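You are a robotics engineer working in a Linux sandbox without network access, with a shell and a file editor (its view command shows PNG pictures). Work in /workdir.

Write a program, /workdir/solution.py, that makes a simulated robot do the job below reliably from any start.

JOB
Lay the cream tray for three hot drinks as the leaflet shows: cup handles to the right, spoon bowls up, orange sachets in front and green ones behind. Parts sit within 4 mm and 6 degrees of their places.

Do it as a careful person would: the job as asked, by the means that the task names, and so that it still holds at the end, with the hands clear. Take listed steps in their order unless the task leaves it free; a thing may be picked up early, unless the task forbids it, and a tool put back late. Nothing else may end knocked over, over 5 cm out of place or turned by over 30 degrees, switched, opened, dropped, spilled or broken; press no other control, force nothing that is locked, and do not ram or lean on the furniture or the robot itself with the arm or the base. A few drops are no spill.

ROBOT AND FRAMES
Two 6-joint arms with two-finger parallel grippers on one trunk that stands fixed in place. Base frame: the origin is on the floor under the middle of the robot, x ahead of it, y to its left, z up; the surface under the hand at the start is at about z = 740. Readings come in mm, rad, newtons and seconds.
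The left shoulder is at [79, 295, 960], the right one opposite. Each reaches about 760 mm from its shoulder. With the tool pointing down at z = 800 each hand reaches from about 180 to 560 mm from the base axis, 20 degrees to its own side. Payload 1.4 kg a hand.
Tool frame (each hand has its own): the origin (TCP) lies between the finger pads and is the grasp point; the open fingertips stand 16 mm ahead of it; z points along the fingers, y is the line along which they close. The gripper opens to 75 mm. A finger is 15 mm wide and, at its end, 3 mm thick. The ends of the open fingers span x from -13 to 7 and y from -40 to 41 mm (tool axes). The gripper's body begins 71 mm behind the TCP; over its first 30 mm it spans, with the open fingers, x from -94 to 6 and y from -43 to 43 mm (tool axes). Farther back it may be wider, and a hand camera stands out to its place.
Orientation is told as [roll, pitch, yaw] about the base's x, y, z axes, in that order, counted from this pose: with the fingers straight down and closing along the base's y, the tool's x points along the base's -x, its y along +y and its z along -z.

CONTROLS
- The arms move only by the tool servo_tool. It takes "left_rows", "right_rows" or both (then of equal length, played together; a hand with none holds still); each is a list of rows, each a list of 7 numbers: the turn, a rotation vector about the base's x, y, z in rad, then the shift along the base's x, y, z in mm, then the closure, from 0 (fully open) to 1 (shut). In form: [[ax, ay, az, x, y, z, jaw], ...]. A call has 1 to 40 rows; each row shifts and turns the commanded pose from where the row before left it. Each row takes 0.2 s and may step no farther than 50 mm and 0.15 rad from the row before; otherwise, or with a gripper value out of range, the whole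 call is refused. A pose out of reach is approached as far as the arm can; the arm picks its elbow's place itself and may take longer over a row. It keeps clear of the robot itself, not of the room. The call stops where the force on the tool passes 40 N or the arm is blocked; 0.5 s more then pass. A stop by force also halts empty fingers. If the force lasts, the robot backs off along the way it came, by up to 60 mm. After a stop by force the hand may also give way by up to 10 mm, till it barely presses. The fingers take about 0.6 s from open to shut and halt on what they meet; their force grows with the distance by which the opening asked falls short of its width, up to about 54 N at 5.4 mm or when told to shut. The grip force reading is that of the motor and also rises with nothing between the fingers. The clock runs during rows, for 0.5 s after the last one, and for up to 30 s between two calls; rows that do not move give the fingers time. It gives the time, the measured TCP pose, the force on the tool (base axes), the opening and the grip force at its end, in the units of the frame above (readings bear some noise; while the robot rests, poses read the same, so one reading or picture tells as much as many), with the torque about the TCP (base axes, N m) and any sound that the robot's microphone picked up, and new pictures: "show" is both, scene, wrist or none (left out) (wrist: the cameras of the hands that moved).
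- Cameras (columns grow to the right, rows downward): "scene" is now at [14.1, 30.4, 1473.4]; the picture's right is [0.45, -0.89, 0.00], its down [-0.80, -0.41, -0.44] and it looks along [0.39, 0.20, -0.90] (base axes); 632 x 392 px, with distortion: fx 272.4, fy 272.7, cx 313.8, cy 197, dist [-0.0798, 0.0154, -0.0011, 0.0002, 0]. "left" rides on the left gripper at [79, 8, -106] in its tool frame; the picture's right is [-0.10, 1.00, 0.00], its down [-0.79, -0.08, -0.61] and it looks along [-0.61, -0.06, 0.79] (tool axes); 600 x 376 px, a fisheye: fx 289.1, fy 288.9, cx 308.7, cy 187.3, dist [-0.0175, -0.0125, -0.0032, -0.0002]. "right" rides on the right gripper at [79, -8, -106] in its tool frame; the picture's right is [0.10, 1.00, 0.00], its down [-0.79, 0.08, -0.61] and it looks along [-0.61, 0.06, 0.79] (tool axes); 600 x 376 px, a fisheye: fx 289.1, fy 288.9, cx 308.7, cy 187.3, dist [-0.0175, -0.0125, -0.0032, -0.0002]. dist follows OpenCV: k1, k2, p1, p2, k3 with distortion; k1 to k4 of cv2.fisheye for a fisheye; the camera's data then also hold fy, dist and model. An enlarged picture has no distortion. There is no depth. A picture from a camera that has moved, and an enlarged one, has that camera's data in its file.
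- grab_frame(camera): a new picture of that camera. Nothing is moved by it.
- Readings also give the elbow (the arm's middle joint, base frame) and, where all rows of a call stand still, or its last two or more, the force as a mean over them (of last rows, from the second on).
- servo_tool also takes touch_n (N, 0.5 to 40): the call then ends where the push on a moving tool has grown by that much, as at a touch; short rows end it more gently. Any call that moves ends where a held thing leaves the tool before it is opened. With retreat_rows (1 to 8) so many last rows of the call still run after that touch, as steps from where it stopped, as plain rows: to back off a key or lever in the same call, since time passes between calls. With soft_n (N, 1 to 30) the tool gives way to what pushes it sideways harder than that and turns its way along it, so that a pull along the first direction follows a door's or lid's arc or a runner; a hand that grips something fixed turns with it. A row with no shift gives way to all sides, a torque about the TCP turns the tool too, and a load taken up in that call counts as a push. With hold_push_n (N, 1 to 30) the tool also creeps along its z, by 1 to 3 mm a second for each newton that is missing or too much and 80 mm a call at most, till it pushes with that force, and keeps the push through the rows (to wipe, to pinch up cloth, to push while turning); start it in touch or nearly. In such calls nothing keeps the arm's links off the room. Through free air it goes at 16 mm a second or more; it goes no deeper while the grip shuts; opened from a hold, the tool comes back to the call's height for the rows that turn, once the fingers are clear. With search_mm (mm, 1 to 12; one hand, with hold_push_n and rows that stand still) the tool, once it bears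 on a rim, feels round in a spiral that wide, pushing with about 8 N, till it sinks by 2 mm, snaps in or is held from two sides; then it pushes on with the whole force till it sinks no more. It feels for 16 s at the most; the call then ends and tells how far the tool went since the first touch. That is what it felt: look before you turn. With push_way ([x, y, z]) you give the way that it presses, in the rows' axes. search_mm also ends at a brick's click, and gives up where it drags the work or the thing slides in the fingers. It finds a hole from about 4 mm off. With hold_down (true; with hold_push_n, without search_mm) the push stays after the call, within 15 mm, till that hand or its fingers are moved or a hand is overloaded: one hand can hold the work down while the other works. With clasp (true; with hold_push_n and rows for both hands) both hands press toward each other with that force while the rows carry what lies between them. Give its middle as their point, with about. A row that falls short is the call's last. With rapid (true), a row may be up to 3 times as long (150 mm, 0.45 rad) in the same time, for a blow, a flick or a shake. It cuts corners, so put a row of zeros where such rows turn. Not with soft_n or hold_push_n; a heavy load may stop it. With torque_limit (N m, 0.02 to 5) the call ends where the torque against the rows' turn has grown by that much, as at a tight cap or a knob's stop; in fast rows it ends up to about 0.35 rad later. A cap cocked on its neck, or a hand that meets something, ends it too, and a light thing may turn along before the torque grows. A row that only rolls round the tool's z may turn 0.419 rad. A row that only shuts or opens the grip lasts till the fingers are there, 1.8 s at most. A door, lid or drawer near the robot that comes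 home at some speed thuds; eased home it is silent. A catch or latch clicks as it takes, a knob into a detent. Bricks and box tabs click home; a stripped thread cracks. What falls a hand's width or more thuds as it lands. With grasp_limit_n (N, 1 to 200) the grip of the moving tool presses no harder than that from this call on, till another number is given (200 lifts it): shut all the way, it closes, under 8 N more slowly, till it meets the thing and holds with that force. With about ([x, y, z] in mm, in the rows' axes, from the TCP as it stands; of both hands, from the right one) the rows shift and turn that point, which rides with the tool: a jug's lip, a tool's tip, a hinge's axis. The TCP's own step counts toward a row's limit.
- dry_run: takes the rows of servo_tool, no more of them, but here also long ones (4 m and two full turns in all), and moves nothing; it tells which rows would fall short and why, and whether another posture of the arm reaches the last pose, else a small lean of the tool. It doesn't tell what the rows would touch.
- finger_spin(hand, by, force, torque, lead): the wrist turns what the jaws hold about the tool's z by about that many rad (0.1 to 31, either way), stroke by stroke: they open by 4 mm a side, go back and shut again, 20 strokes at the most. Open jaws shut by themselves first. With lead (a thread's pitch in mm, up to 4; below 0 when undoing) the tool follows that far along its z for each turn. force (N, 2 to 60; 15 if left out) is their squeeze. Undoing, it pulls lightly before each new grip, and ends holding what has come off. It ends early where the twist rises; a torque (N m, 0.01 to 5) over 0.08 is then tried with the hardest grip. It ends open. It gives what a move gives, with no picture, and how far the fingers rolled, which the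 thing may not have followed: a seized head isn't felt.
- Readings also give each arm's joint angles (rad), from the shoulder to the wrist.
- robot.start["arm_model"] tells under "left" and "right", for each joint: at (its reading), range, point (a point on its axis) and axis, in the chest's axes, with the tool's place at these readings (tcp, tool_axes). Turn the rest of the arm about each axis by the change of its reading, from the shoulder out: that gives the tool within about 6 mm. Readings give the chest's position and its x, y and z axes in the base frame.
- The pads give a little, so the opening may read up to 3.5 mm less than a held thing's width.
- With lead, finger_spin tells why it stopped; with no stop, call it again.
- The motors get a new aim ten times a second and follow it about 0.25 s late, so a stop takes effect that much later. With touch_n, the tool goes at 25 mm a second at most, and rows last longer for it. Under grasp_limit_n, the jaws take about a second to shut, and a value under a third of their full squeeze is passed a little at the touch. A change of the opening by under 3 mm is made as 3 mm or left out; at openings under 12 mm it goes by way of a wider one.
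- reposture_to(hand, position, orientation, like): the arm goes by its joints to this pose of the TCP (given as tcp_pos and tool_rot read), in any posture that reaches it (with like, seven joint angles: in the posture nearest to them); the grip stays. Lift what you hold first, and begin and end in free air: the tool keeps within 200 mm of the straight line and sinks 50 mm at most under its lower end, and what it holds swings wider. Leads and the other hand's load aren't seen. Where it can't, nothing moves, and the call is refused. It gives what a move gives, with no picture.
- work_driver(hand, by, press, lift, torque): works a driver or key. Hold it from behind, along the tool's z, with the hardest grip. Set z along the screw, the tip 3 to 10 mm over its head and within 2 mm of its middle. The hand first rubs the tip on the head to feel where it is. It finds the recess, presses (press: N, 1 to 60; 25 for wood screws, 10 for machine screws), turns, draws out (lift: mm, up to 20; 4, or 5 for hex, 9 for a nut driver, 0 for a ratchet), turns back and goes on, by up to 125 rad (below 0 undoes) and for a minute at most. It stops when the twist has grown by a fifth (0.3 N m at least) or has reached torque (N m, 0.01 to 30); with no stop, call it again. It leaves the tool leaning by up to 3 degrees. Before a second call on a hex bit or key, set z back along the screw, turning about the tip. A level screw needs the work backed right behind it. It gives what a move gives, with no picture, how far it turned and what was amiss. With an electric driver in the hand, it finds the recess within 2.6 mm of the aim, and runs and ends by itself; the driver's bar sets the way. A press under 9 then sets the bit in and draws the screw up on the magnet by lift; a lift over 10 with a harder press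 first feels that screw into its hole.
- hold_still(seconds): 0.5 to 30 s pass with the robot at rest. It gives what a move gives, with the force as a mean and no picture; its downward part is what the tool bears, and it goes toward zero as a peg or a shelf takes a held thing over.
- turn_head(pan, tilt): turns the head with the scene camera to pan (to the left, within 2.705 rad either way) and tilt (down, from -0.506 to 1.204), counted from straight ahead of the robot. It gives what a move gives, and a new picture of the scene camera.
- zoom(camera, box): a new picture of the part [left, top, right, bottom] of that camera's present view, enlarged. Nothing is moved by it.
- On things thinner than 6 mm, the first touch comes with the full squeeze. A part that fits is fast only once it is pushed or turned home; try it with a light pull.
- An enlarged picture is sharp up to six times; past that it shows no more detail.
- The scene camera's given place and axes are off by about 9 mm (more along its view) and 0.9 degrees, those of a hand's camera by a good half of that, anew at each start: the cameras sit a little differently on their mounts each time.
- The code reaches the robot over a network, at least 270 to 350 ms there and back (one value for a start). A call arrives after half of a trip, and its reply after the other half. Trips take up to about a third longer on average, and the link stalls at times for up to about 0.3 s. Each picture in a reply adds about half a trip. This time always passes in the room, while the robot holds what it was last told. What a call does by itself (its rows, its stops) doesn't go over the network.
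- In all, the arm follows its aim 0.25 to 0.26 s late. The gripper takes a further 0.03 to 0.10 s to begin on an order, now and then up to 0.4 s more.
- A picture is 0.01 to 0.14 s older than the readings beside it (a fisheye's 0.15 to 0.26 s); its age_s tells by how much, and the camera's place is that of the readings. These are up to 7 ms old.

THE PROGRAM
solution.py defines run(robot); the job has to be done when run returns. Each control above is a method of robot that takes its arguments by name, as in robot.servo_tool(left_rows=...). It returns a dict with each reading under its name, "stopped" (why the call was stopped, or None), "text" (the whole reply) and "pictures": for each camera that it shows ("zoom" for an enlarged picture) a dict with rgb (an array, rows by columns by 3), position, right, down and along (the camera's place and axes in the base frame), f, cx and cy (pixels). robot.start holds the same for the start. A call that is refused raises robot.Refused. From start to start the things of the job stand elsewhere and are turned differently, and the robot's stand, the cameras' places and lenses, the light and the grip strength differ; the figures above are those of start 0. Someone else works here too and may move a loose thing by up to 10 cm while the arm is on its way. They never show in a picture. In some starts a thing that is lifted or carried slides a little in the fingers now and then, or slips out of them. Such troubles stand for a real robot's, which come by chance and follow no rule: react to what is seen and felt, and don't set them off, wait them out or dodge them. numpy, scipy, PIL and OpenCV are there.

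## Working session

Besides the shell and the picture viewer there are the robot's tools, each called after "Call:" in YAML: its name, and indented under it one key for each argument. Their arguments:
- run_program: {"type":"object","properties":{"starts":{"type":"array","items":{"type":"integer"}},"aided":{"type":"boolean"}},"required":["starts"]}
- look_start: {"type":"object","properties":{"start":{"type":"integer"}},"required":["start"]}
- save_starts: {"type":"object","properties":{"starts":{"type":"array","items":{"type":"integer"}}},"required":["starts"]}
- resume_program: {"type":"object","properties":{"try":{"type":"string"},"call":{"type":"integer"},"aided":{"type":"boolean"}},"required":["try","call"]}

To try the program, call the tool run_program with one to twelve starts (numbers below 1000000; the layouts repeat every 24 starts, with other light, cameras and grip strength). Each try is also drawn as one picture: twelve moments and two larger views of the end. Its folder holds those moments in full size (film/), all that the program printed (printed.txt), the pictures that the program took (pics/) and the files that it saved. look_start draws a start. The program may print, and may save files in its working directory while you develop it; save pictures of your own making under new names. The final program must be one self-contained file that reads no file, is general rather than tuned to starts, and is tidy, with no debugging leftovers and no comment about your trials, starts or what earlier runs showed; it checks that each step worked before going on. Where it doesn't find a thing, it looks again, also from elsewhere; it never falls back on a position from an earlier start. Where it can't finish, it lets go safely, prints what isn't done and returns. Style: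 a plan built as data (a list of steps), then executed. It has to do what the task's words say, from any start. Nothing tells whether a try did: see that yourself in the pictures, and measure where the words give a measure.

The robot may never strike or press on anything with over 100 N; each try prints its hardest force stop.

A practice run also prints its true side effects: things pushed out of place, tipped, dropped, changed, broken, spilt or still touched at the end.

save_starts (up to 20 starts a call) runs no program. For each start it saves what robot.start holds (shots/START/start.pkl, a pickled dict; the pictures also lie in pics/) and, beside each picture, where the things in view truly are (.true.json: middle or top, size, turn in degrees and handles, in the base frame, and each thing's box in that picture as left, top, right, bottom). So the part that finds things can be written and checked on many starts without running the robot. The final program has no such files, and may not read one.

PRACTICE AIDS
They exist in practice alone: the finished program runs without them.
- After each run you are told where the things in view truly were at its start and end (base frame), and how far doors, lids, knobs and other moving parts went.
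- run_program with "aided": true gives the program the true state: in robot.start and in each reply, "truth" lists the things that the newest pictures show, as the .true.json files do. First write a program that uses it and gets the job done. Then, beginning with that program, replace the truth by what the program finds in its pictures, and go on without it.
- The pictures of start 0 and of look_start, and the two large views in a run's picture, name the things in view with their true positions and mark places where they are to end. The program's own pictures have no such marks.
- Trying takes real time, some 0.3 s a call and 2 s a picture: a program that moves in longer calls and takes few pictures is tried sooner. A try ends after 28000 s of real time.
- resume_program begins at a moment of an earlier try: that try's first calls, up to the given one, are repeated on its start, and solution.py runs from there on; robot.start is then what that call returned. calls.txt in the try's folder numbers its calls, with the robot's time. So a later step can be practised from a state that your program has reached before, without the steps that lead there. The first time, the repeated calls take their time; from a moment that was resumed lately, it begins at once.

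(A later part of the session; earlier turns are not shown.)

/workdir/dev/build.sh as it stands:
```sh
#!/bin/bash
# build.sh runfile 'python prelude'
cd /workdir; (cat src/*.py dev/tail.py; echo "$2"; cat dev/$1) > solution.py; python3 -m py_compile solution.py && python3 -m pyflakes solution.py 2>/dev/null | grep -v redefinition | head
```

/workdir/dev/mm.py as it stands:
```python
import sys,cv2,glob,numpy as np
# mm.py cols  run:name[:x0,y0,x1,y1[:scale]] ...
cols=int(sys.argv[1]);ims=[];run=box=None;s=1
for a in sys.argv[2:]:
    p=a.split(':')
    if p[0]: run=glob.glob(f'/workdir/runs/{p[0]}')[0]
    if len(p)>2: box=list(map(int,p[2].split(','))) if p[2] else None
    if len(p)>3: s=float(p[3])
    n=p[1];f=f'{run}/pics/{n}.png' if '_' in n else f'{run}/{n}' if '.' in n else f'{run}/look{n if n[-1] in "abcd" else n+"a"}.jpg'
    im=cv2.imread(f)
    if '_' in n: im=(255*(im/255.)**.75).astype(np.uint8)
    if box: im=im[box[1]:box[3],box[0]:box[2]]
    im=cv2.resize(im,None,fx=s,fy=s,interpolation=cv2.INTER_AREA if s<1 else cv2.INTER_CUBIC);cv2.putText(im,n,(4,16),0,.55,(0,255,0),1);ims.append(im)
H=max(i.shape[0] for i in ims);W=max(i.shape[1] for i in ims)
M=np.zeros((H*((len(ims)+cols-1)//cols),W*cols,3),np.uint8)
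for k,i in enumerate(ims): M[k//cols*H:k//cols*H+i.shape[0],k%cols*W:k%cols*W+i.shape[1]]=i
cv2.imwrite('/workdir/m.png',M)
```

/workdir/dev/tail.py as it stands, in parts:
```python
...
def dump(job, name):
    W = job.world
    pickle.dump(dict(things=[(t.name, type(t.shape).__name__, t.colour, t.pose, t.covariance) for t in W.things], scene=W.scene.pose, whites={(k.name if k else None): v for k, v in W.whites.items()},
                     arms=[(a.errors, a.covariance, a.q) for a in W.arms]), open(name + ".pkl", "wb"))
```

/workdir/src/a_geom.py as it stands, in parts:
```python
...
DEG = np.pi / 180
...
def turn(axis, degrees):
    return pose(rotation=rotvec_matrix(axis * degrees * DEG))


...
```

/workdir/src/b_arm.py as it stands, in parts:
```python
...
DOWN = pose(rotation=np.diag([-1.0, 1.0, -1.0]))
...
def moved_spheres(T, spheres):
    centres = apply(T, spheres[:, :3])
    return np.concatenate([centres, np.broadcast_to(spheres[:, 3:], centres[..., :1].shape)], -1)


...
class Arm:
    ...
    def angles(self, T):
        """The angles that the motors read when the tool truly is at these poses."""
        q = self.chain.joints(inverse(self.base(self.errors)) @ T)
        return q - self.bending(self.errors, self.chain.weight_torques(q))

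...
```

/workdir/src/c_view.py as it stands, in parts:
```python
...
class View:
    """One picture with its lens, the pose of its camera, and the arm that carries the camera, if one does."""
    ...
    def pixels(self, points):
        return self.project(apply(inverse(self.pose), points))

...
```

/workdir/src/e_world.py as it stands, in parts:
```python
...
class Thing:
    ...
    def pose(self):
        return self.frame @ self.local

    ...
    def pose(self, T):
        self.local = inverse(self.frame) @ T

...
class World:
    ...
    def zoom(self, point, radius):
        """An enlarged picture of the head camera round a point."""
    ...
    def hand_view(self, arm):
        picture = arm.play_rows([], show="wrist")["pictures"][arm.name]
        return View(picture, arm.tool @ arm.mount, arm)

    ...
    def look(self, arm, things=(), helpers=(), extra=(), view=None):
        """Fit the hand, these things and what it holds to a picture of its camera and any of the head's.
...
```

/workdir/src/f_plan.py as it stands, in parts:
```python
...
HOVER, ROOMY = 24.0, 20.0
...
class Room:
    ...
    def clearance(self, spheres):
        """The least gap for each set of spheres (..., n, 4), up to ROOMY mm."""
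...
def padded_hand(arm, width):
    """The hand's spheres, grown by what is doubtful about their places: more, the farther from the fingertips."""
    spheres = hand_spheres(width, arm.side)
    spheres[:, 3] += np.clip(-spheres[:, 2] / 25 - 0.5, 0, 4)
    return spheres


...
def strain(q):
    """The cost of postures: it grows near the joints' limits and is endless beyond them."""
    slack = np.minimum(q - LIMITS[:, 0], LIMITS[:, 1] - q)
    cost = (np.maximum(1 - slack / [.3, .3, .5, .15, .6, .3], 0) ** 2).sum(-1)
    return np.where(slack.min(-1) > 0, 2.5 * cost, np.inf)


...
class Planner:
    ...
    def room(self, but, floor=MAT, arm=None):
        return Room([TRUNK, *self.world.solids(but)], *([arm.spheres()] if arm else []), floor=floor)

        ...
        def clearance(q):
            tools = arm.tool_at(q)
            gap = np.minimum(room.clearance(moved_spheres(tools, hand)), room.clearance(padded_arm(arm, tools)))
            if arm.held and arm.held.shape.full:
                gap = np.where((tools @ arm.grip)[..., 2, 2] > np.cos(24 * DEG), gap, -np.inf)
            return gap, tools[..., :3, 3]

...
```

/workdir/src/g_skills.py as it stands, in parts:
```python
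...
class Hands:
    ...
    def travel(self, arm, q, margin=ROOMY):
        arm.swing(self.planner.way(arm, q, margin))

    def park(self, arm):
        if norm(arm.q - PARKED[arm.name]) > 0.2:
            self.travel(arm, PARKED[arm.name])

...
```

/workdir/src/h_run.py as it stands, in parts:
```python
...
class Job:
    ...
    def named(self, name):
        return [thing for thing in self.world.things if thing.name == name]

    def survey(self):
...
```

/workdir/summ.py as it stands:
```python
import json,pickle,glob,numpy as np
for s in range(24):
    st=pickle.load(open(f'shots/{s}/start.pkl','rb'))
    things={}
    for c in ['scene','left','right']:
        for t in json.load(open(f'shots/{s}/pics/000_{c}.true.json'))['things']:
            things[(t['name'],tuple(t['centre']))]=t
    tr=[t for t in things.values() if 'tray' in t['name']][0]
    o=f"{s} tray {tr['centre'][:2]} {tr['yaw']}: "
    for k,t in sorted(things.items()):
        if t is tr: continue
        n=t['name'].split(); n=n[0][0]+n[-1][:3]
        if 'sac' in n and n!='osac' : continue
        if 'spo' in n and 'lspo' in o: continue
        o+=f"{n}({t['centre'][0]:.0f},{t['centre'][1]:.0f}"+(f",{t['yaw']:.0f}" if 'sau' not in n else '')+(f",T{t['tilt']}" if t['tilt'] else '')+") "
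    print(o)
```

Call:
run_program:
  starts: [0,13,6]

```text
start 0: the program ran to its end; ended at 1748 s after 916 calls; force stops 0; side effects: none; picture: runs/019_start0/film.png
truly, at the start (base frame, mm): cream guest tray middle [420.0, 270.0, 768.0], turned -90.0 degrees; red saucer middle [387.0, 739.0, 757.0], turned -95.0 degrees; red cup middle [366.0, 5.0, 775.0], turned 60.0 degrees; green saucer middle [498.0, 553.0, 759.0], turned 105.0 degrees; green cup middle [266.0, -118.0, 775.0], turned -15.0 degrees; blue saucer middle [265.0, 555.0, 759.0], turned -90.0 degrees; blue cup middle [267.0, 0.0, 775.0], turned 10.0 degrees; small mesh holder middle [594.0, 785.0, 776.0], turned 174.0 degrees; little spoon middle [443.0, -162.0, 814.0], turned -90.0 degrees; little spoon middle [485.0, -162.0, 814.0], turned -90.0 degrees; little spoon middle [527.0, -162.0, 814.0], turned -90.0 degrees; green sachet middle [498.0, -77.0, 794.0], turned -90.0 degrees; green sachet middle [471.0, -7.0, 794.0], turned -90.0 degrees; purple sachet middle [525.0, -7.0, 794.0], turned -90.0 degrees; purple sachet middle [471.0, -77.0, 794.0], turned -90.0 degrees; orange sachet middle [525.0, -77.0, 794.0], turned -90.0 degrees
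truly, at the end (base frame, mm): cream guest tray middle [420.0, 270.0, 768.0], turned -90.0 degrees; red saucer middle [359.0, 398.0, 764.0], turned 146.0 degrees; red cup middle [356.0, 386.0, 784.0], turned -90.0 degrees; green saucer middle [358.0, 270.0, 763.0], turned 17.0 degrees; green cup middle [357.0, 259.0, 784.0], turned -92.0 degrees; blue saucer middle [358.0, 142.0, 763.0], turned -134.0 degrees; blue cup middle [358.0, 131.0, 784.0], turned -89.0 degrees; small mesh holder middle [493.0, 418.0, 789.0], turned 148.0 degrees; little spoon middle [444.0, -162.0, 814.0], turned -90.0 degrees; little spoon middle [486.0, -162.0, 814.0], turned -90.0 degrees; little spoon middle [528.0, -162.0, 814.0], turned -90.0 degrees; green sachet middle [519.0, 325.0, 795.0], turned -91.0 degrees; green sachet middle [519.0, 256.0, 795.0], turned -91.0 degrees; purple sachet middle [493.0, 326.0, 795.0], turned -90.0 degrees; purple sachet middle [492.0, 255.0, 795.0], turned -90.0 degrees; orange sachet middle [465.0, 327.0, 795.0], turned -91.0 degrees
gsac 0.3/1.0; psac 1.4/1.1; osac 0.7/1.6; gsac 0.5/1.0; psac 0.6/0.9; osac 1.2/1.2; hhol 4.2/0.5; wjar 0.4/0.0; yjar 0.5/0.0; wlid 0.9/0.0; ylid 0.4/0.0; bsau 1.2/0.0; gsau 0.4/0.0; rsau 1.2/0.0; rcup 1.8/1.3; gcup 0.7/3.3; bcup 0.5/1.1

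start 13: the program ran to its end; ended at 1383 s after 703 calls; force stops 0; side effects: none; picture: runs/019_start13/film.png
truly, at the start (base frame, mm): cream guest tray middle [470.0, 120.0, 768.0], turned -90.0 degrees; red saucer middle [410.0, 515.0, 759.0], turned -90.0 degrees; red cup middle [416.0, -145.0, 775.0], turned 60.0 degrees; green saucer middle [715.0, 419.0, 750.0], turned 171.0 degrees; green cup middle [317.0, -268.0, 775.0], turned -15.0 degrees; blue saucer middle [315.0, 405.0, 759.0], turned -90.0 degrees; blue cup middle [317.0, -150.0, 775.0], turned 10.0 degrees; small mesh holder middle [533.0, 592.0, 783.0], turned 5.0 degrees; little spoon middle [494.0, -312.0, 814.0], turned -90.0 degrees; little spoon middle [536.0, -312.0, 814.0], turned -90.0 degrees; little spoon middle [578.0, -312.0, 814.0], turned -90.0 degrees; green sachet middle [548.0, -227.0, 794.0], turned -90.0 degrees; green sachet middle [521.0, -157.0, 794.0], turned -90.0 degrees; purple sachet middle [575.0, -157.0, 794.0], turned -90.0 degrees; purple sachet middle [521.0, -227.0, 794.0], turned -90.0 degrees; orange sachet middle [575.0, -227.0, 794.0], turned -90.0 degrees
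truly, at the end (base frame, mm): cream guest tray middle [470.0, 120.0, 768.0], turned -90.0 degrees; red saucer middle [410.0, 515.0, 759.0], turned -90.0 degrees; red cup middle [416.0, -145.0, 775.0], turned 60.0 degrees; green saucer middle [715.0, 419.0, 750.0], turned 171.0 degrees; green cup middle [317.0, -268.0, 775.0], turned -15.0 degrees; blue saucer middle [315.0, 405.0, 759.0], turned -90.0 degrees; blue cup middle [317.0, -150.0, 775.0], turned 10.0 degrees; small mesh holder middle [541.0, 269.0, 789.0], turned -91.0 degrees; little spoon middle [494.0, -312.0, 814.0], turned -90.0 degrees; little spoon middle [536.0, -312.0, 814.0], turned -90.0 degrees; little spoon middle [578.0, -312.0, 814.0], turned -90.0 degrees; green sachet middle [569.0, 176.0, 795.0], turned -90.0 degrees; green sachet middle [566.0, 105.0, 795.0], turned -90.0 degrees; purple sachet middle [542.0, 176.0, 795.0], turned -90.0 degrees; purple sachet middle [542.0, 106.0, 795.0], turned -90.0 degrees; orange sachet middle [512.0, 106.0, 795.0], turned -90.0 degrees
gsac 5.2/2.3; psac 0.5/0.5; osac 3.5/3.0; gsac 4.3/3.5; psac 0.3/0.5; osac 0.7/0.5; hhol 0.5/1.2; wjar 1.4/0.0; yellow jar: Trouble('the yellow jar is not where it should be')

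start 6: the program ran to its end; ended at 1791 s after 934 calls; force stops 0; side effects: none; picture: runs/019_start6/film.png
truly, at the start (base frame, mm): cream guest tray middle [420.0, 170.0, 768.0], turned -90.0 degrees; red saucer middle [245.0, 668.0, 752.0], turned 2.0 degrees; red cup middle [366.0, -95.0, 775.0], turned 60.0 degrees; green saucer middle [485.0, 460.0, 759.0], turned -90.0 degrees; green cup middle [267.0, -218.0, 775.0], turned -15.0 degrees; blue saucer middle [265.0, 455.0, 759.0], turned -90.0 degrees; blue cup middle [267.0, -100.0, 775.0], turned 10.0 degrees; small mesh holder middle [654.0, 546.0, 776.0], turned -131.0 degrees; little spoon middle [444.0, -262.0, 814.0], turned -90.0 degrees; little spoon middle [486.0, -262.0, 814.0], turned -90.0 degrees; little spoon middle [528.0, -262.0, 814.0], turned -90.0 degrees; green sachet middle [498.0, -177.0, 794.0], turned -90.0 degrees; green sachet middle [471.0, -107.0, 794.0], turned -90.0 degrees; purple sachet middle [525.0, -107.0, 794.0], turned -90.0 degrees; purple sachet middle [471.0, -177.0, 794.0], turned -90.0 degrees; orange sachet middle [525.0, -177.0, 794.0], turned -90.0 degrees
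truly, at the end (base frame, mm): cream guest tray middle [420.0, 170.0, 768.0], turned -90.0 degrees; red saucer middle [358.0, 298.0, 763.0], turned -131.0 degrees; red cup middle [358.0, 286.0, 784.0], turned -91.0 degrees; green saucer middle [358.0, 170.0, 763.0], turned -163.0 degrees; green cup middle [358.0, 159.0, 784.0], turned -89.0 degrees; blue saucer middle [358.0, 42.0, 763.0], turned -115.0 degrees; blue cup middle [360.0, 31.0, 784.0], turned -91.0 degrees; small mesh holder middle [493.0, 320.0, 789.0], turned -95.0 degrees; little spoon middle [444.0, -262.0, 814.0], turned -90.0 degrees; little spoon middle [486.0, -262.0, 814.0], turned -90.0 degrees; little spoon middle [528.0, -262.0, 814.0], turned -90.0 degrees; green sachet middle [519.0, 225.0, 795.0], turned -90.0 degrees; green sachet middle [519.0, 156.0, 795.0], turned -90.0 degrees; purple sachet middle [492.0, 226.0, 795.0], turned -90.0 degrees; purple sachet middle [492.0, 156.0, 795.0], turned -90.0 degrees; orange sachet middle [466.0, 226.0, 795.0], turned -90.0 degrees
gsac 0.4/0.4; psac 0.7/0.7; osac 0.5/1.1; gsac 0.8/0.3; psac 0.5/0.9; osac 1.3/0.7; hhol 2.1/0.3; wjar 0.6/0.0; yjar 0.7/0.0; wlid 0.8/0.0; ylid 0.9/0.0; bsau 0.2/0.0; gsau 0.3/0.0; rsau 1.0/0.0; rcup 0.4/2.4; gcup 0.6/1.0; bcup 2.1/0.5
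```

```bash
cd /workdir; grep -A22 "===== holder" runs/019_start6/log.txt | cut -c1-150; grep -A22 "===== holder" runs/019_start0/log.txt | cut -c1-150;  grep -A12 "===== yellow jar" runs/019_start13/log.txt | cut -c1-150; grep -m1 -A22 "===== green sachet" runs/019_start13/log.txt | cut -c1-170
```

```text
===== holder 62
route holder 2.7 left True
L075 cam[-0.0 -0.3 -0.0 -0.0 -0.0 -0.0] hhol 0.79/147 [2.4 4.0 -1.9 -0.1 0.1 1.2] tray 0.00/0
L076 cam[-0.5 0.8 0.1 0.1 -0.0 0.0] hhol 0.83/144 [0.6 -1.2 -0.1 -0.0 0.0 0.3] tray 0.00/0
  approach [ 2.6  0.9 -0.9  0.1 -0.3  0.6]
L077 cam[-0.1 -0.2 -0.3 -0.0 0.0 0.0] hhol 0.84/123 [0.2 0.2 0.3 0.0 -0.0 -0.0] tray 0.00/0
  at [-0.0  0.7 -0.3  0.1 -0.3  0.7] [-1.5  0.0  1.0]
  width 3.1
L078 cam[0.0 0.0 0.0 -0.0 0.0 -0.0] hhol 0.80/113 [-0.3 0.1 0.4 -0.1 -0.1 0.4] tray 0.00/0
  put cost 1.29 [1.3 inf]
L079 cam[0.1 -1.4 -0.2 -0.1 0.0 0.0] hhol 0.70/230 [-0.0 0.1 0.4 -0.1 -0.1 0.3] tray 0.95/275
  lower 35.0 [ 7.1  4.0  2.7  0.4 -1.6  0.8] [ 2.4 -0.4 -0.2]
L080! cam[-0.0 0.2 -0.3 0.1 0.0 0.1] hhol 0.58/218 [-0.1 0.2 0.2 0.0 -0.0 0.1] tray 0.90/279
  lower 13.2 [ 0.3 -1.6  0.6 -0.1  0.4 -0.1] [-1.9 -0.2  0.4]
  at rim [-0.3 -0.2 -0.6 -0.1  0.5 -0.1]
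L081! cam[0.1 -0.6 0.1 0.0 -0.0 -0.0] hhol 0.64/86 [-0.1 0.1 -0.4 -0.8 -0.0 1.0] tray 0.65/37
  lower 0 [-0.9 -1.6 -0.2 -1.1  0.0 -0.1] [-0.5 -0.3  5.2]
L082 cam[-0.0 -0.5 -0.2 0.0 0.0 -0.0] hhol 0.70/269 [-2.5 -0.1 -1.0 -1.1 0.3 -0.4] tray 0.92/278
  placed (2.20999370570161, 0.29509309954683133)
===== white jar 67
route white jar 0.0 left True
L083 cam[0.2 -0.3 0.2 -0.0 -0.0 0.1] wjar 0.95/109 [2.3 5.2 -3.6 -0.0 -0.0 -0.1] tray 0.84/264
L084 cam[-0.4 0.2 -0.0 0.0 0.0 0.0] wjar 0.91/109 [0.4 -0.2 0.1 -0.0 -0.0 -0.1] tray 0.94/286
===== holder 59
route holder 8.4 left True
L074! cam[0.5 -0.0 0.5 0.0 -0.1 -0.0] hhol 0.52/109 [-0.2 2.8 -2.5 0.0 0.1 0.0] tray 0.00/0
L075 cam[-0.3 0.3 1.0 0.1 -0.0 -0.0] hhol 0.73/112 [0.5 -0.2 -1.4 0.0 -0.0 -0.0] tray 0.00/0
  approach [-0.5  0.9 -1.8  0.1  0.1  0.0]
L076! cam[-0.1 -0.1 0.3 0.0 -0.0 -0.0] hhol 0.61/115 [0.1 0.1 -0.3 0.0 0.0 0.0] tray 0.00/0
  at [-0.7 -0.2 -0.7 -1.2  1.9 -0.8] [2.7 1.6 2.0]
  width 5.9
L077! cam[0.0 0.0 0.0 0.0 -0.0 -0.0] hhol 0.64/113 [-2.0 -1.3 1.3 -0.3 -0.7 -1.2] tray 0.00/0
  put cost 5.33 [5.3 inf]
L078! cam[0.0 -0.2 -0.8 0.0 0.1 0.0] hhol 0.66/132 [2.6 2.4 -3.8 0.8 -1.1 1.0] tray 0.90/203
  lower 35.0 [ 9.2 -1.2 10.6 -0.9 -2.0  1.6] [ 1.4  0.2 -1.7]
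L079 cam[0.2 -0.2 -0.2 -0.0 -0.0 0.0] hhol 0.67/119 [0.2 0.1 -0.2 0.1 0.0 -0.0] tray 0.87/208
  lower 13.2 [-1.2  0.2 -0.9 -0.1  0.1 -0.2] [0.3 0.1 1.3]
  at rim [ 0.2 -0.1 -0.2 -0.2  0.1 -0.1]
L080 cam[0.1 -0.2 0.0 -0.0 -0.0 -0.0] hhol 0.70/94 [0.1 0.1 -0.0 0.1 -0.1 -0.2] tray 0.31/74
  lower 0 [-0.1  0.1  1.9 -0.1  0.4 -0.2] [ 0.1 -0.1  0.2]
L081! cam[0.1 0.2 0.5 -0.0 -0.1 0.0] hhol 0.69/101 [-2.3 -0.1 -4.1 0.4 1.1 0.0] tray 0.88/189
  placed (4.207750781695842, 0.4599755376767831)
===== white jar 64
route white jar 0.0 left True
L082 cam[0.1 -0.2 -0.3 -0.1 -0.0 -0.0] wjar 0.96/108 [-1.1 -1.9 3.4 0.0 0.0 0.0] tray 0.00/0
L083 cam[0.3 -0.1 -0.1 -0.0 0.0 -0.0] wjar 0.94/109 [-0.3 0.1 -0.1 0.0 0.0 -0.0] tray 0.00/0
===== yellow jar 85
route yellow jar 1.5 right True
L114! cam[-0.0 0.3 -0.5 0.0 0.0 -0.0] yjar 0.00/118 [0.0 0.0 0.0 0.0 0.0 0.0] tray 0.20/2
Traceback (most recent call last):
  File "solution.py", line 2025, in run
    job.carry_out(step)
    ~~~~~~~~~~~~~^^^^^^
  File "solution.py", line 1974, in carry_out
    hands.pick(move.arm, move.thing, move.grasp)
    ~~~~~~~~~~^^^^^^^^^^^^^^^^^^^^^^^^^^^^^^^^^^
  File "solution.py", line 1818, in pick
    self.approach(arm, thing, grasp, early)
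    ~~~~~~~~~~~~~^^^^^^^^^^^^^^^^^^^^^^^^^^
===== green sachet 25
route green sachet 13.8 left True
L010 cam[-0.2 -0.6 1.0 -0.1 -0.1 -0.0] gsac 0.00/0 [0.0 0.0 0.0 0.0 0.0 0.0] bbox 0.99/109 [1.1 -0.5 0.0 -0.0 0.0 -0.2] tray 1.00/20
L011 cam[0.4 0.3 -0.5 0.1 0.1 0.1] gsac 0.00/0 [0.0 0.0 0.0 0.0 0.0 0.0] bbox 0.93/107 [-1.0 -0.4 -0.1 -0.0 0.0 -0.1] tray 0.50/30
  approach [-1.3 -1.5  2.0 -0.2 -0.2 -0.3]
L012 cam[-0.5 0.8 -0.4 0.1 -0.0 -0.0] gsac 0.00/0 [-0.0 -0.0 -0.0 -0.0 -0.0 -0.0] bbox 0.91/100 [0.6 -0.5 -0.1 -0.0 0.0 -0.1] tray 1.00/26
  at [ 0.5 -0.5  0.5  0.9  0.2  1.1] [-3.7  2.5 -0.6]
  width 5.9
L013! cam[0.4 0.2 -0.6 0.1 -0.0 0.1] gsac 0.00/0 [0.0 0.0 0.0 0.0 0.0 0.0] tray 0.00/0
  put cost 6.61 [6.9 6.6]
L014 cam[-0.1 0.7 0.8 0.3 0.0 -0.1] gsac 0.94/72 [-2.3 0.1 0.1 -0.1 -1.0 -0.0] tray 0.98/740
  lower 92 [ 0.1  0.7  2.6 -0.2 -0.2 -0.3] [-0.5 -0.1 -0.8]
L015 cam[-0.3 -0.6 0.2 0.0 -0.0 0.0] gsac 0.94/72 [-1.1 0.0 0.2 -0.0 0.2 -0.1] tray 0.96/830
  lower 40.4 [ 0.5  1.1 -1.8 -0.1 -0.3  0.1] [ 0.0 -0.2  1.1]
  at rim [ 0.0  0.2  0.5 -0.1 -0.4 -0.0]
L016 cam[-1.6 0.6 0.2 -0.1 0.0 -0.0] gsac 0.00/0 [0.0 0.0 0.0 0.0 0.0 0.0] tray 0.88/217
  lower 0 [0.2 2.8 0.0 1.1 1.4 0.3] [-3.0 -0.7  2.6]
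L017 cam[-0.5 -0.6 -0.6 0.0 -0.0 -0.0] gsac 0.73/52 [-0.1 0.3 -0.0 -0.4 -1.0 -0.6] tray 0.97/876
  placed (5.181890326550822, 2.3077734722897763)
===== purple sachet 28
route purple sachet 21.6 right False
L018 cam[0.2 -0.1 -0.3 -0.1 -0.0 0.0] psac 0.00/0 [-0.0 -0.0 -0.0 -0.0 -0.0 -0.0] bbox 0.96/101 [-0.1 0.4 0.1 -0.0 -0.0 0.0] tray 0.82/90
L019 cam[0.0 -0.4 0.1 -0.0 -0.1 -0.1] psac 0.00/0 [-0.0 -0.0 -0.0 -0.0 -0.0 -0.0] bbox 0.98/93 [-0.2 0.6 0.0 -0.0 -0.0 0.2] tray 0.87/87
```

```bash
cd /workdir; python3 dev/mm.py 3 019_start6:076a:250,0,650,400:1.3 :079a :082a :079b:274,92,674,492 :082b 019_start0:081a:250,0,650,400; cp m.png m1.png;  python3 dev/mm.py 2 019_start13:114a::0.8 :film/11.png
```

```text
[ WARN:0@0.016] global loadsave.cpp:275 findDecoder imread_('/workdir/runs/019_start13/film/11.png'): can't open/read file: check file path/integrity
Traceback (most recent call last):
  File "/workdir/dev/mm.py", line 13, in <module>
    im=cv2.resize(im,None,fx=s,fy=s,interpolation=cv2.INTER_AREA if s<1 else cv2.INTER_CUBIC);cv2.putText(im,n,(4,16),0,.55,(0,255,0),1);ims.append(im)
cv2.error: OpenCV(4.12.0) /io/opencv/modules/imgproc/src/resize.cpp:4208: error: (-215:Assertion failed) !ssize.empty() in function 'resize'
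```

View /workdir/m1.png

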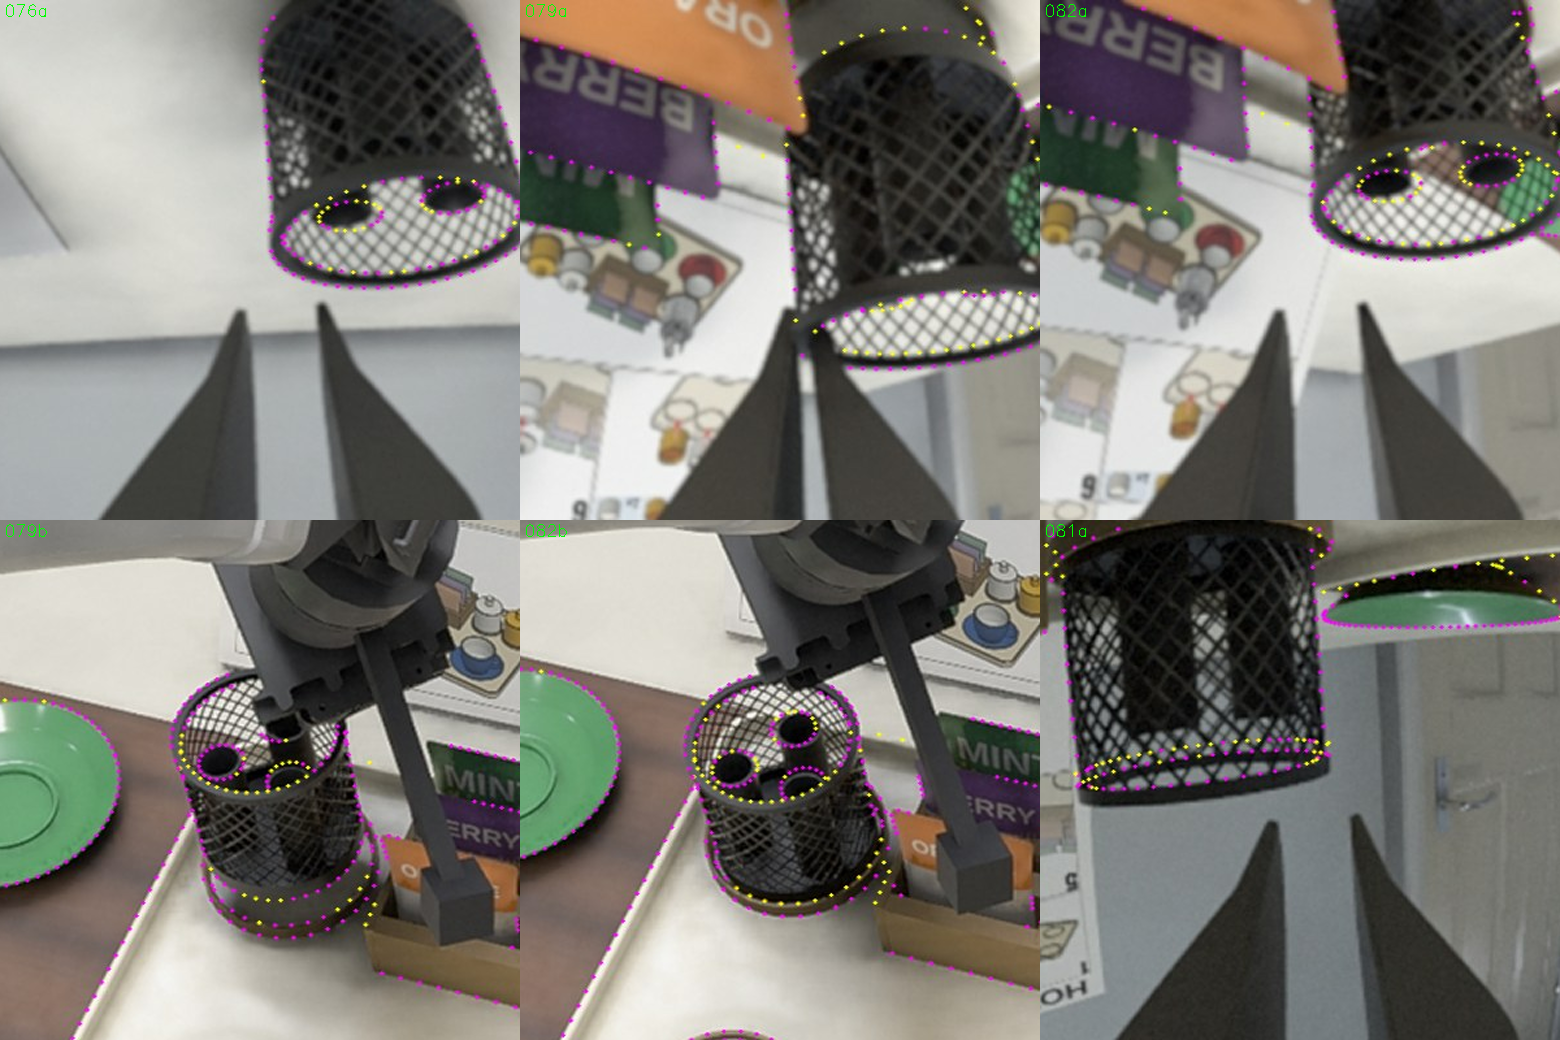

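```bash
cd /workdir; cat > dev/x_tube.py <<'E'

def run(robot):
    global note
    note = lambda *a: None
    job = Job(robot); job.survey(); W, H = job.world, job.hands; L, R = job.arms; log = []
    h, stand = job.named("holder")[0], job.named("stand")[0]; spoons = job.named("spoon")
    def keep(name, v): log.append((name, dict(rgb=v.rgb.astype(np.uint8), pose=v.pose, focal=v.focal, centre=v.centre, fisheye=v.fisheye, dist=v.dist), h.pose, stand.pose))
    keep("head holder", W.zoom(h.middle, 80)); keep("head spoons", W.zoom(spoons[1].middle, 90))
    def view_from(arm, point, heading, lean, roll, things, d0):
        tool = turn(Z, heading) @ turn(Y, -lean) @ turn(Z, roll) @ DOWN
        camera = tool @ arm.mount; sight = camera[:3, :3] @ [0, -np.sin(25 * DEG), np.cos(25 * DEG)]
        tools = np.array([pose(point - d * sight - camera[:3, 3]) @ tool for d in np.arange(d0, 330, 10)])
        clear = H.planner.room([]).clearance(moved_spheres(tools, padded_hand(arm, arm.width)))
        tools = tools[np.isfinite(strain(arm.angles(tools))) & (clear >= ROOMY)]
        if not len(tools): print("no view", heading, lean, roll); return
        H.travel(arm, arm.angles(tools[0])); print(W.look(arm, things))
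        v = W.hand_view(arm); keep("hand", v); c = v.pixels(point)
        z = View(robot.zoom(camera=arm.name, box=[float(x) for x in (c[0] - 65, max(c[1] - 65, 0), c[0] + 65, max(c[1] - 65, 0) + 130)])["pictures"]["zoom"], v.pose); keep("handzoom", z)
    head = np.degrees(np.arctan2(h.pose[1, 3] - 300, h.pose[0, 3] - 60))
    for lean, roll in ((0, 0), (15, 0), (0, 60), (0, -60)): view_from(L, h.middle + 21 * Z, head, lean, roll, [h], 150)
    H.park(L)
    for heading, lean, roll in ((15, 50, 0), (15, 70, 0), (90, 50, 0), (50, 60, 0), (15, 20, 0)): view_from(R, spoons[0].middle + 25 * Z, heading, lean, roll, [stand], 150)
    pickle.dump(log, open("log.pkl", "wb"))
E
dev/build.sh x_tube.py ''; python3 summ.py 2>/dev/null | grep -i holder | head -0; python3 dev/mm.py 1 019_start13:114a::0.6
```

```text
(no output)
```

Call:
run_program:
  starts: [2]

```text
start 2: the program ran to its end; ended at 147 s after 74 calls; force stops 0; side effects: none; picture: runs/020_start2/film.png
truly, at the start (base frame, mm): cream guest tray middle [420.0, 220.0, 768.0], turned -90.0 degrees; red saucer middle [360.0, 615.0, 759.0], turned -90.0 degrees; red cup middle [366.0, -45.0, 775.0], turned 60.0 degrees; green saucer middle [551.0, 527.0, 759.0], turned -91.0 degrees; green cup middle [279.0, -177.0, 775.0], turned -128.0 degrees; blue saucer middle [265.0, 505.0, 759.0], turned -90.0 degrees; blue cup middle [267.0, -50.0, 775.0], turned 10.0 degrees; small mesh holder middle [494.0, 659.0, 785.0], turned 171.0 degrees; little spoon middle [443.0, -212.0, 814.0], turned -90.0 degrees; little spoon middle [485.0, -212.0, 814.0], turned -90.0 degrees; little spoon middle [527.0, -212.0, 814.0], turned -90.0 degrees; green sachet middle [498.0, -127.0, 794.0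], turned -90.0 degrees; green sachet middle [471.0, -57.0, 794.0], turned -90.0 degrees; purple sachet middle [525.0, -57.0, 794.0], turned -90.0 degrees; purple sachet middle [471.0, -127.0, 794.0], turned -90.0 degrees; orange sachet middle [525.0, -127.0, 794.0], turned -90.0 degrees
truly, at the end (base frame, mm): cream guest tray middle [420.0, 220.0, 768.0], turned -90.0 degrees; red saucer middle [360.0, 615.0, 759.0], turned -90.0 degrees; red cup middle [366.0, -45.0, 775.0], turned 60.0 degrees; green saucer middle [551.0, 527.0, 759.0], turned -91.0 degrees; green cup middle [279.0, -177.0, 775.0], turned -128.0 degrees; blue saucer middle [265.0, 505.0, 759.0], turned -90.0 degrees; blue cup middle [267.0, -50.0, 775.0], turned 10.0 degrees; small mesh holder middle [494.0, 659.0, 785.0], turned 171.0 degrees; little spoon middle [443.0, -212.0, 814.0], turned -90.0 degrees; little spoon middle [485.0, -212.0, 814.0], turned -90.0 degrees; little spoon middle [527.0, -212.0, 814.0], turned -90.0 degrees; green sachet middle [498.0, -127.0, 794.0], turned -90.0 degrees; green sachet middle [471.0, -57.0, 794.0], turned -90.0 degrees; purple sachet middle [525.0, -57.0, 794.0], turned -90.0 degrees; purple sachet middle [471.0, -127.0, 794.0], turned -90.0 degrees; orange sachet middle [525.0, -127.0, 794.0], turned -90.0 degrees
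no view 40.33980228827782 0 0
no view 40.33980228827782 15 0
no view 40.33980228827782 0 60
no view 40.33980228827782 0 -60
[]
[]
[]
[]
[]
```

View /workdir/m.png

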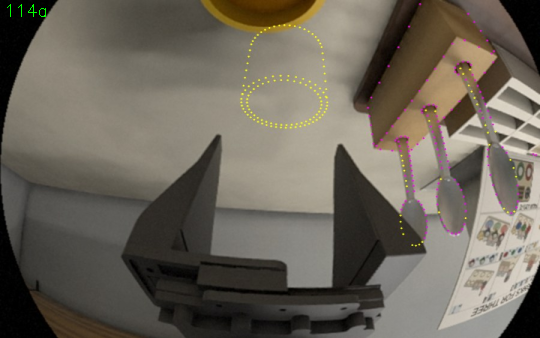

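```bash
cd /workdir; ls; wc -l src/*.py dev/*.py; cat dev/build.sh dev/all.sh dev/ed.py
```

```text
__pycache__
dev
m.png
m0.png
m1.png
m2.png
m3.png
mont.py
old
pics
runs
shots
solution.py
src
start0
summ.py
    91 src/a_geom.py
   272 src/b_arm.py
   254 src/c_view.py
   438 src/d_shapes.py
   390 src/e_world.py
   284 src/f_plan.py
   149 src/g_skills.py
   101 src/h_run.py
    35 dev/armfit.py
    93 dev/base0.py
    11 dev/crop.py
     4 dev/e.py
     7 dev/ed.py
    25 dev/fake.py
    55 dev/fingercal.py
    29 dev/kin0.py
    20 dev/lib.py
    17 dev/mm.py
     8 dev/pp.py
    16 dev/r_a.py
    24 dev/r_trk.py
    45 dev/shape.py
    33 dev/smoke.py
    14 dev/t.py
    22 dev/t1.py
    29 dev/t2.py
    35 dev/t3.py
    26 dev/t4.py
    29 dev/t5.py
    19 dev/t6.py
    23 dev/t7.py
    34 dev/tail.py
    74 dev/traycal.py
    83 dev/x_geo.py
    13 dev/x_sur.py
    21 dev/x_trk.py
    23 dev/x_tube.py
  2846 total
#!/bin/bash
# build.sh runfile 'python prelude'
cd /workdir; (cat src/*.py dev/tail.py; echo "$2"; cat dev/$1) > solution.py; python3 -m py_compile solution.py && python3 -m pyflakes solution.py 2>/dev/null | grep -v redefinition | head
#!/bin/bash
cd /workdir; (TRUE=1 python3 dev/$1 0 1 2 3 4 5 6 7 8 9 10 11 > /tmp/a.txt 2>&1 &  TRUE=1 python3 dev/$1 12 13 14 15 16 17 18 19 20 21 22 23 > /tmp/b.txt 2>&1; wait); cat /tmp/a.txt /tmp/b.txt
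def sub(p,*pairs):
    p='/workdir/'+p;s=open(p).read()
    for a,b in pairs:
        assert s.count(a)==1,(p,a,s.count(a));s=s.replace(a,b)
    open(p,'w').write(s)
def cut(p,a,b,new):
    p='/workdir/'+p;s=open(p).read();i=s.index(a);j=s.index(b,i) if b else len(s);open(p,'w').write(s[:i]+new+s[j:])
```

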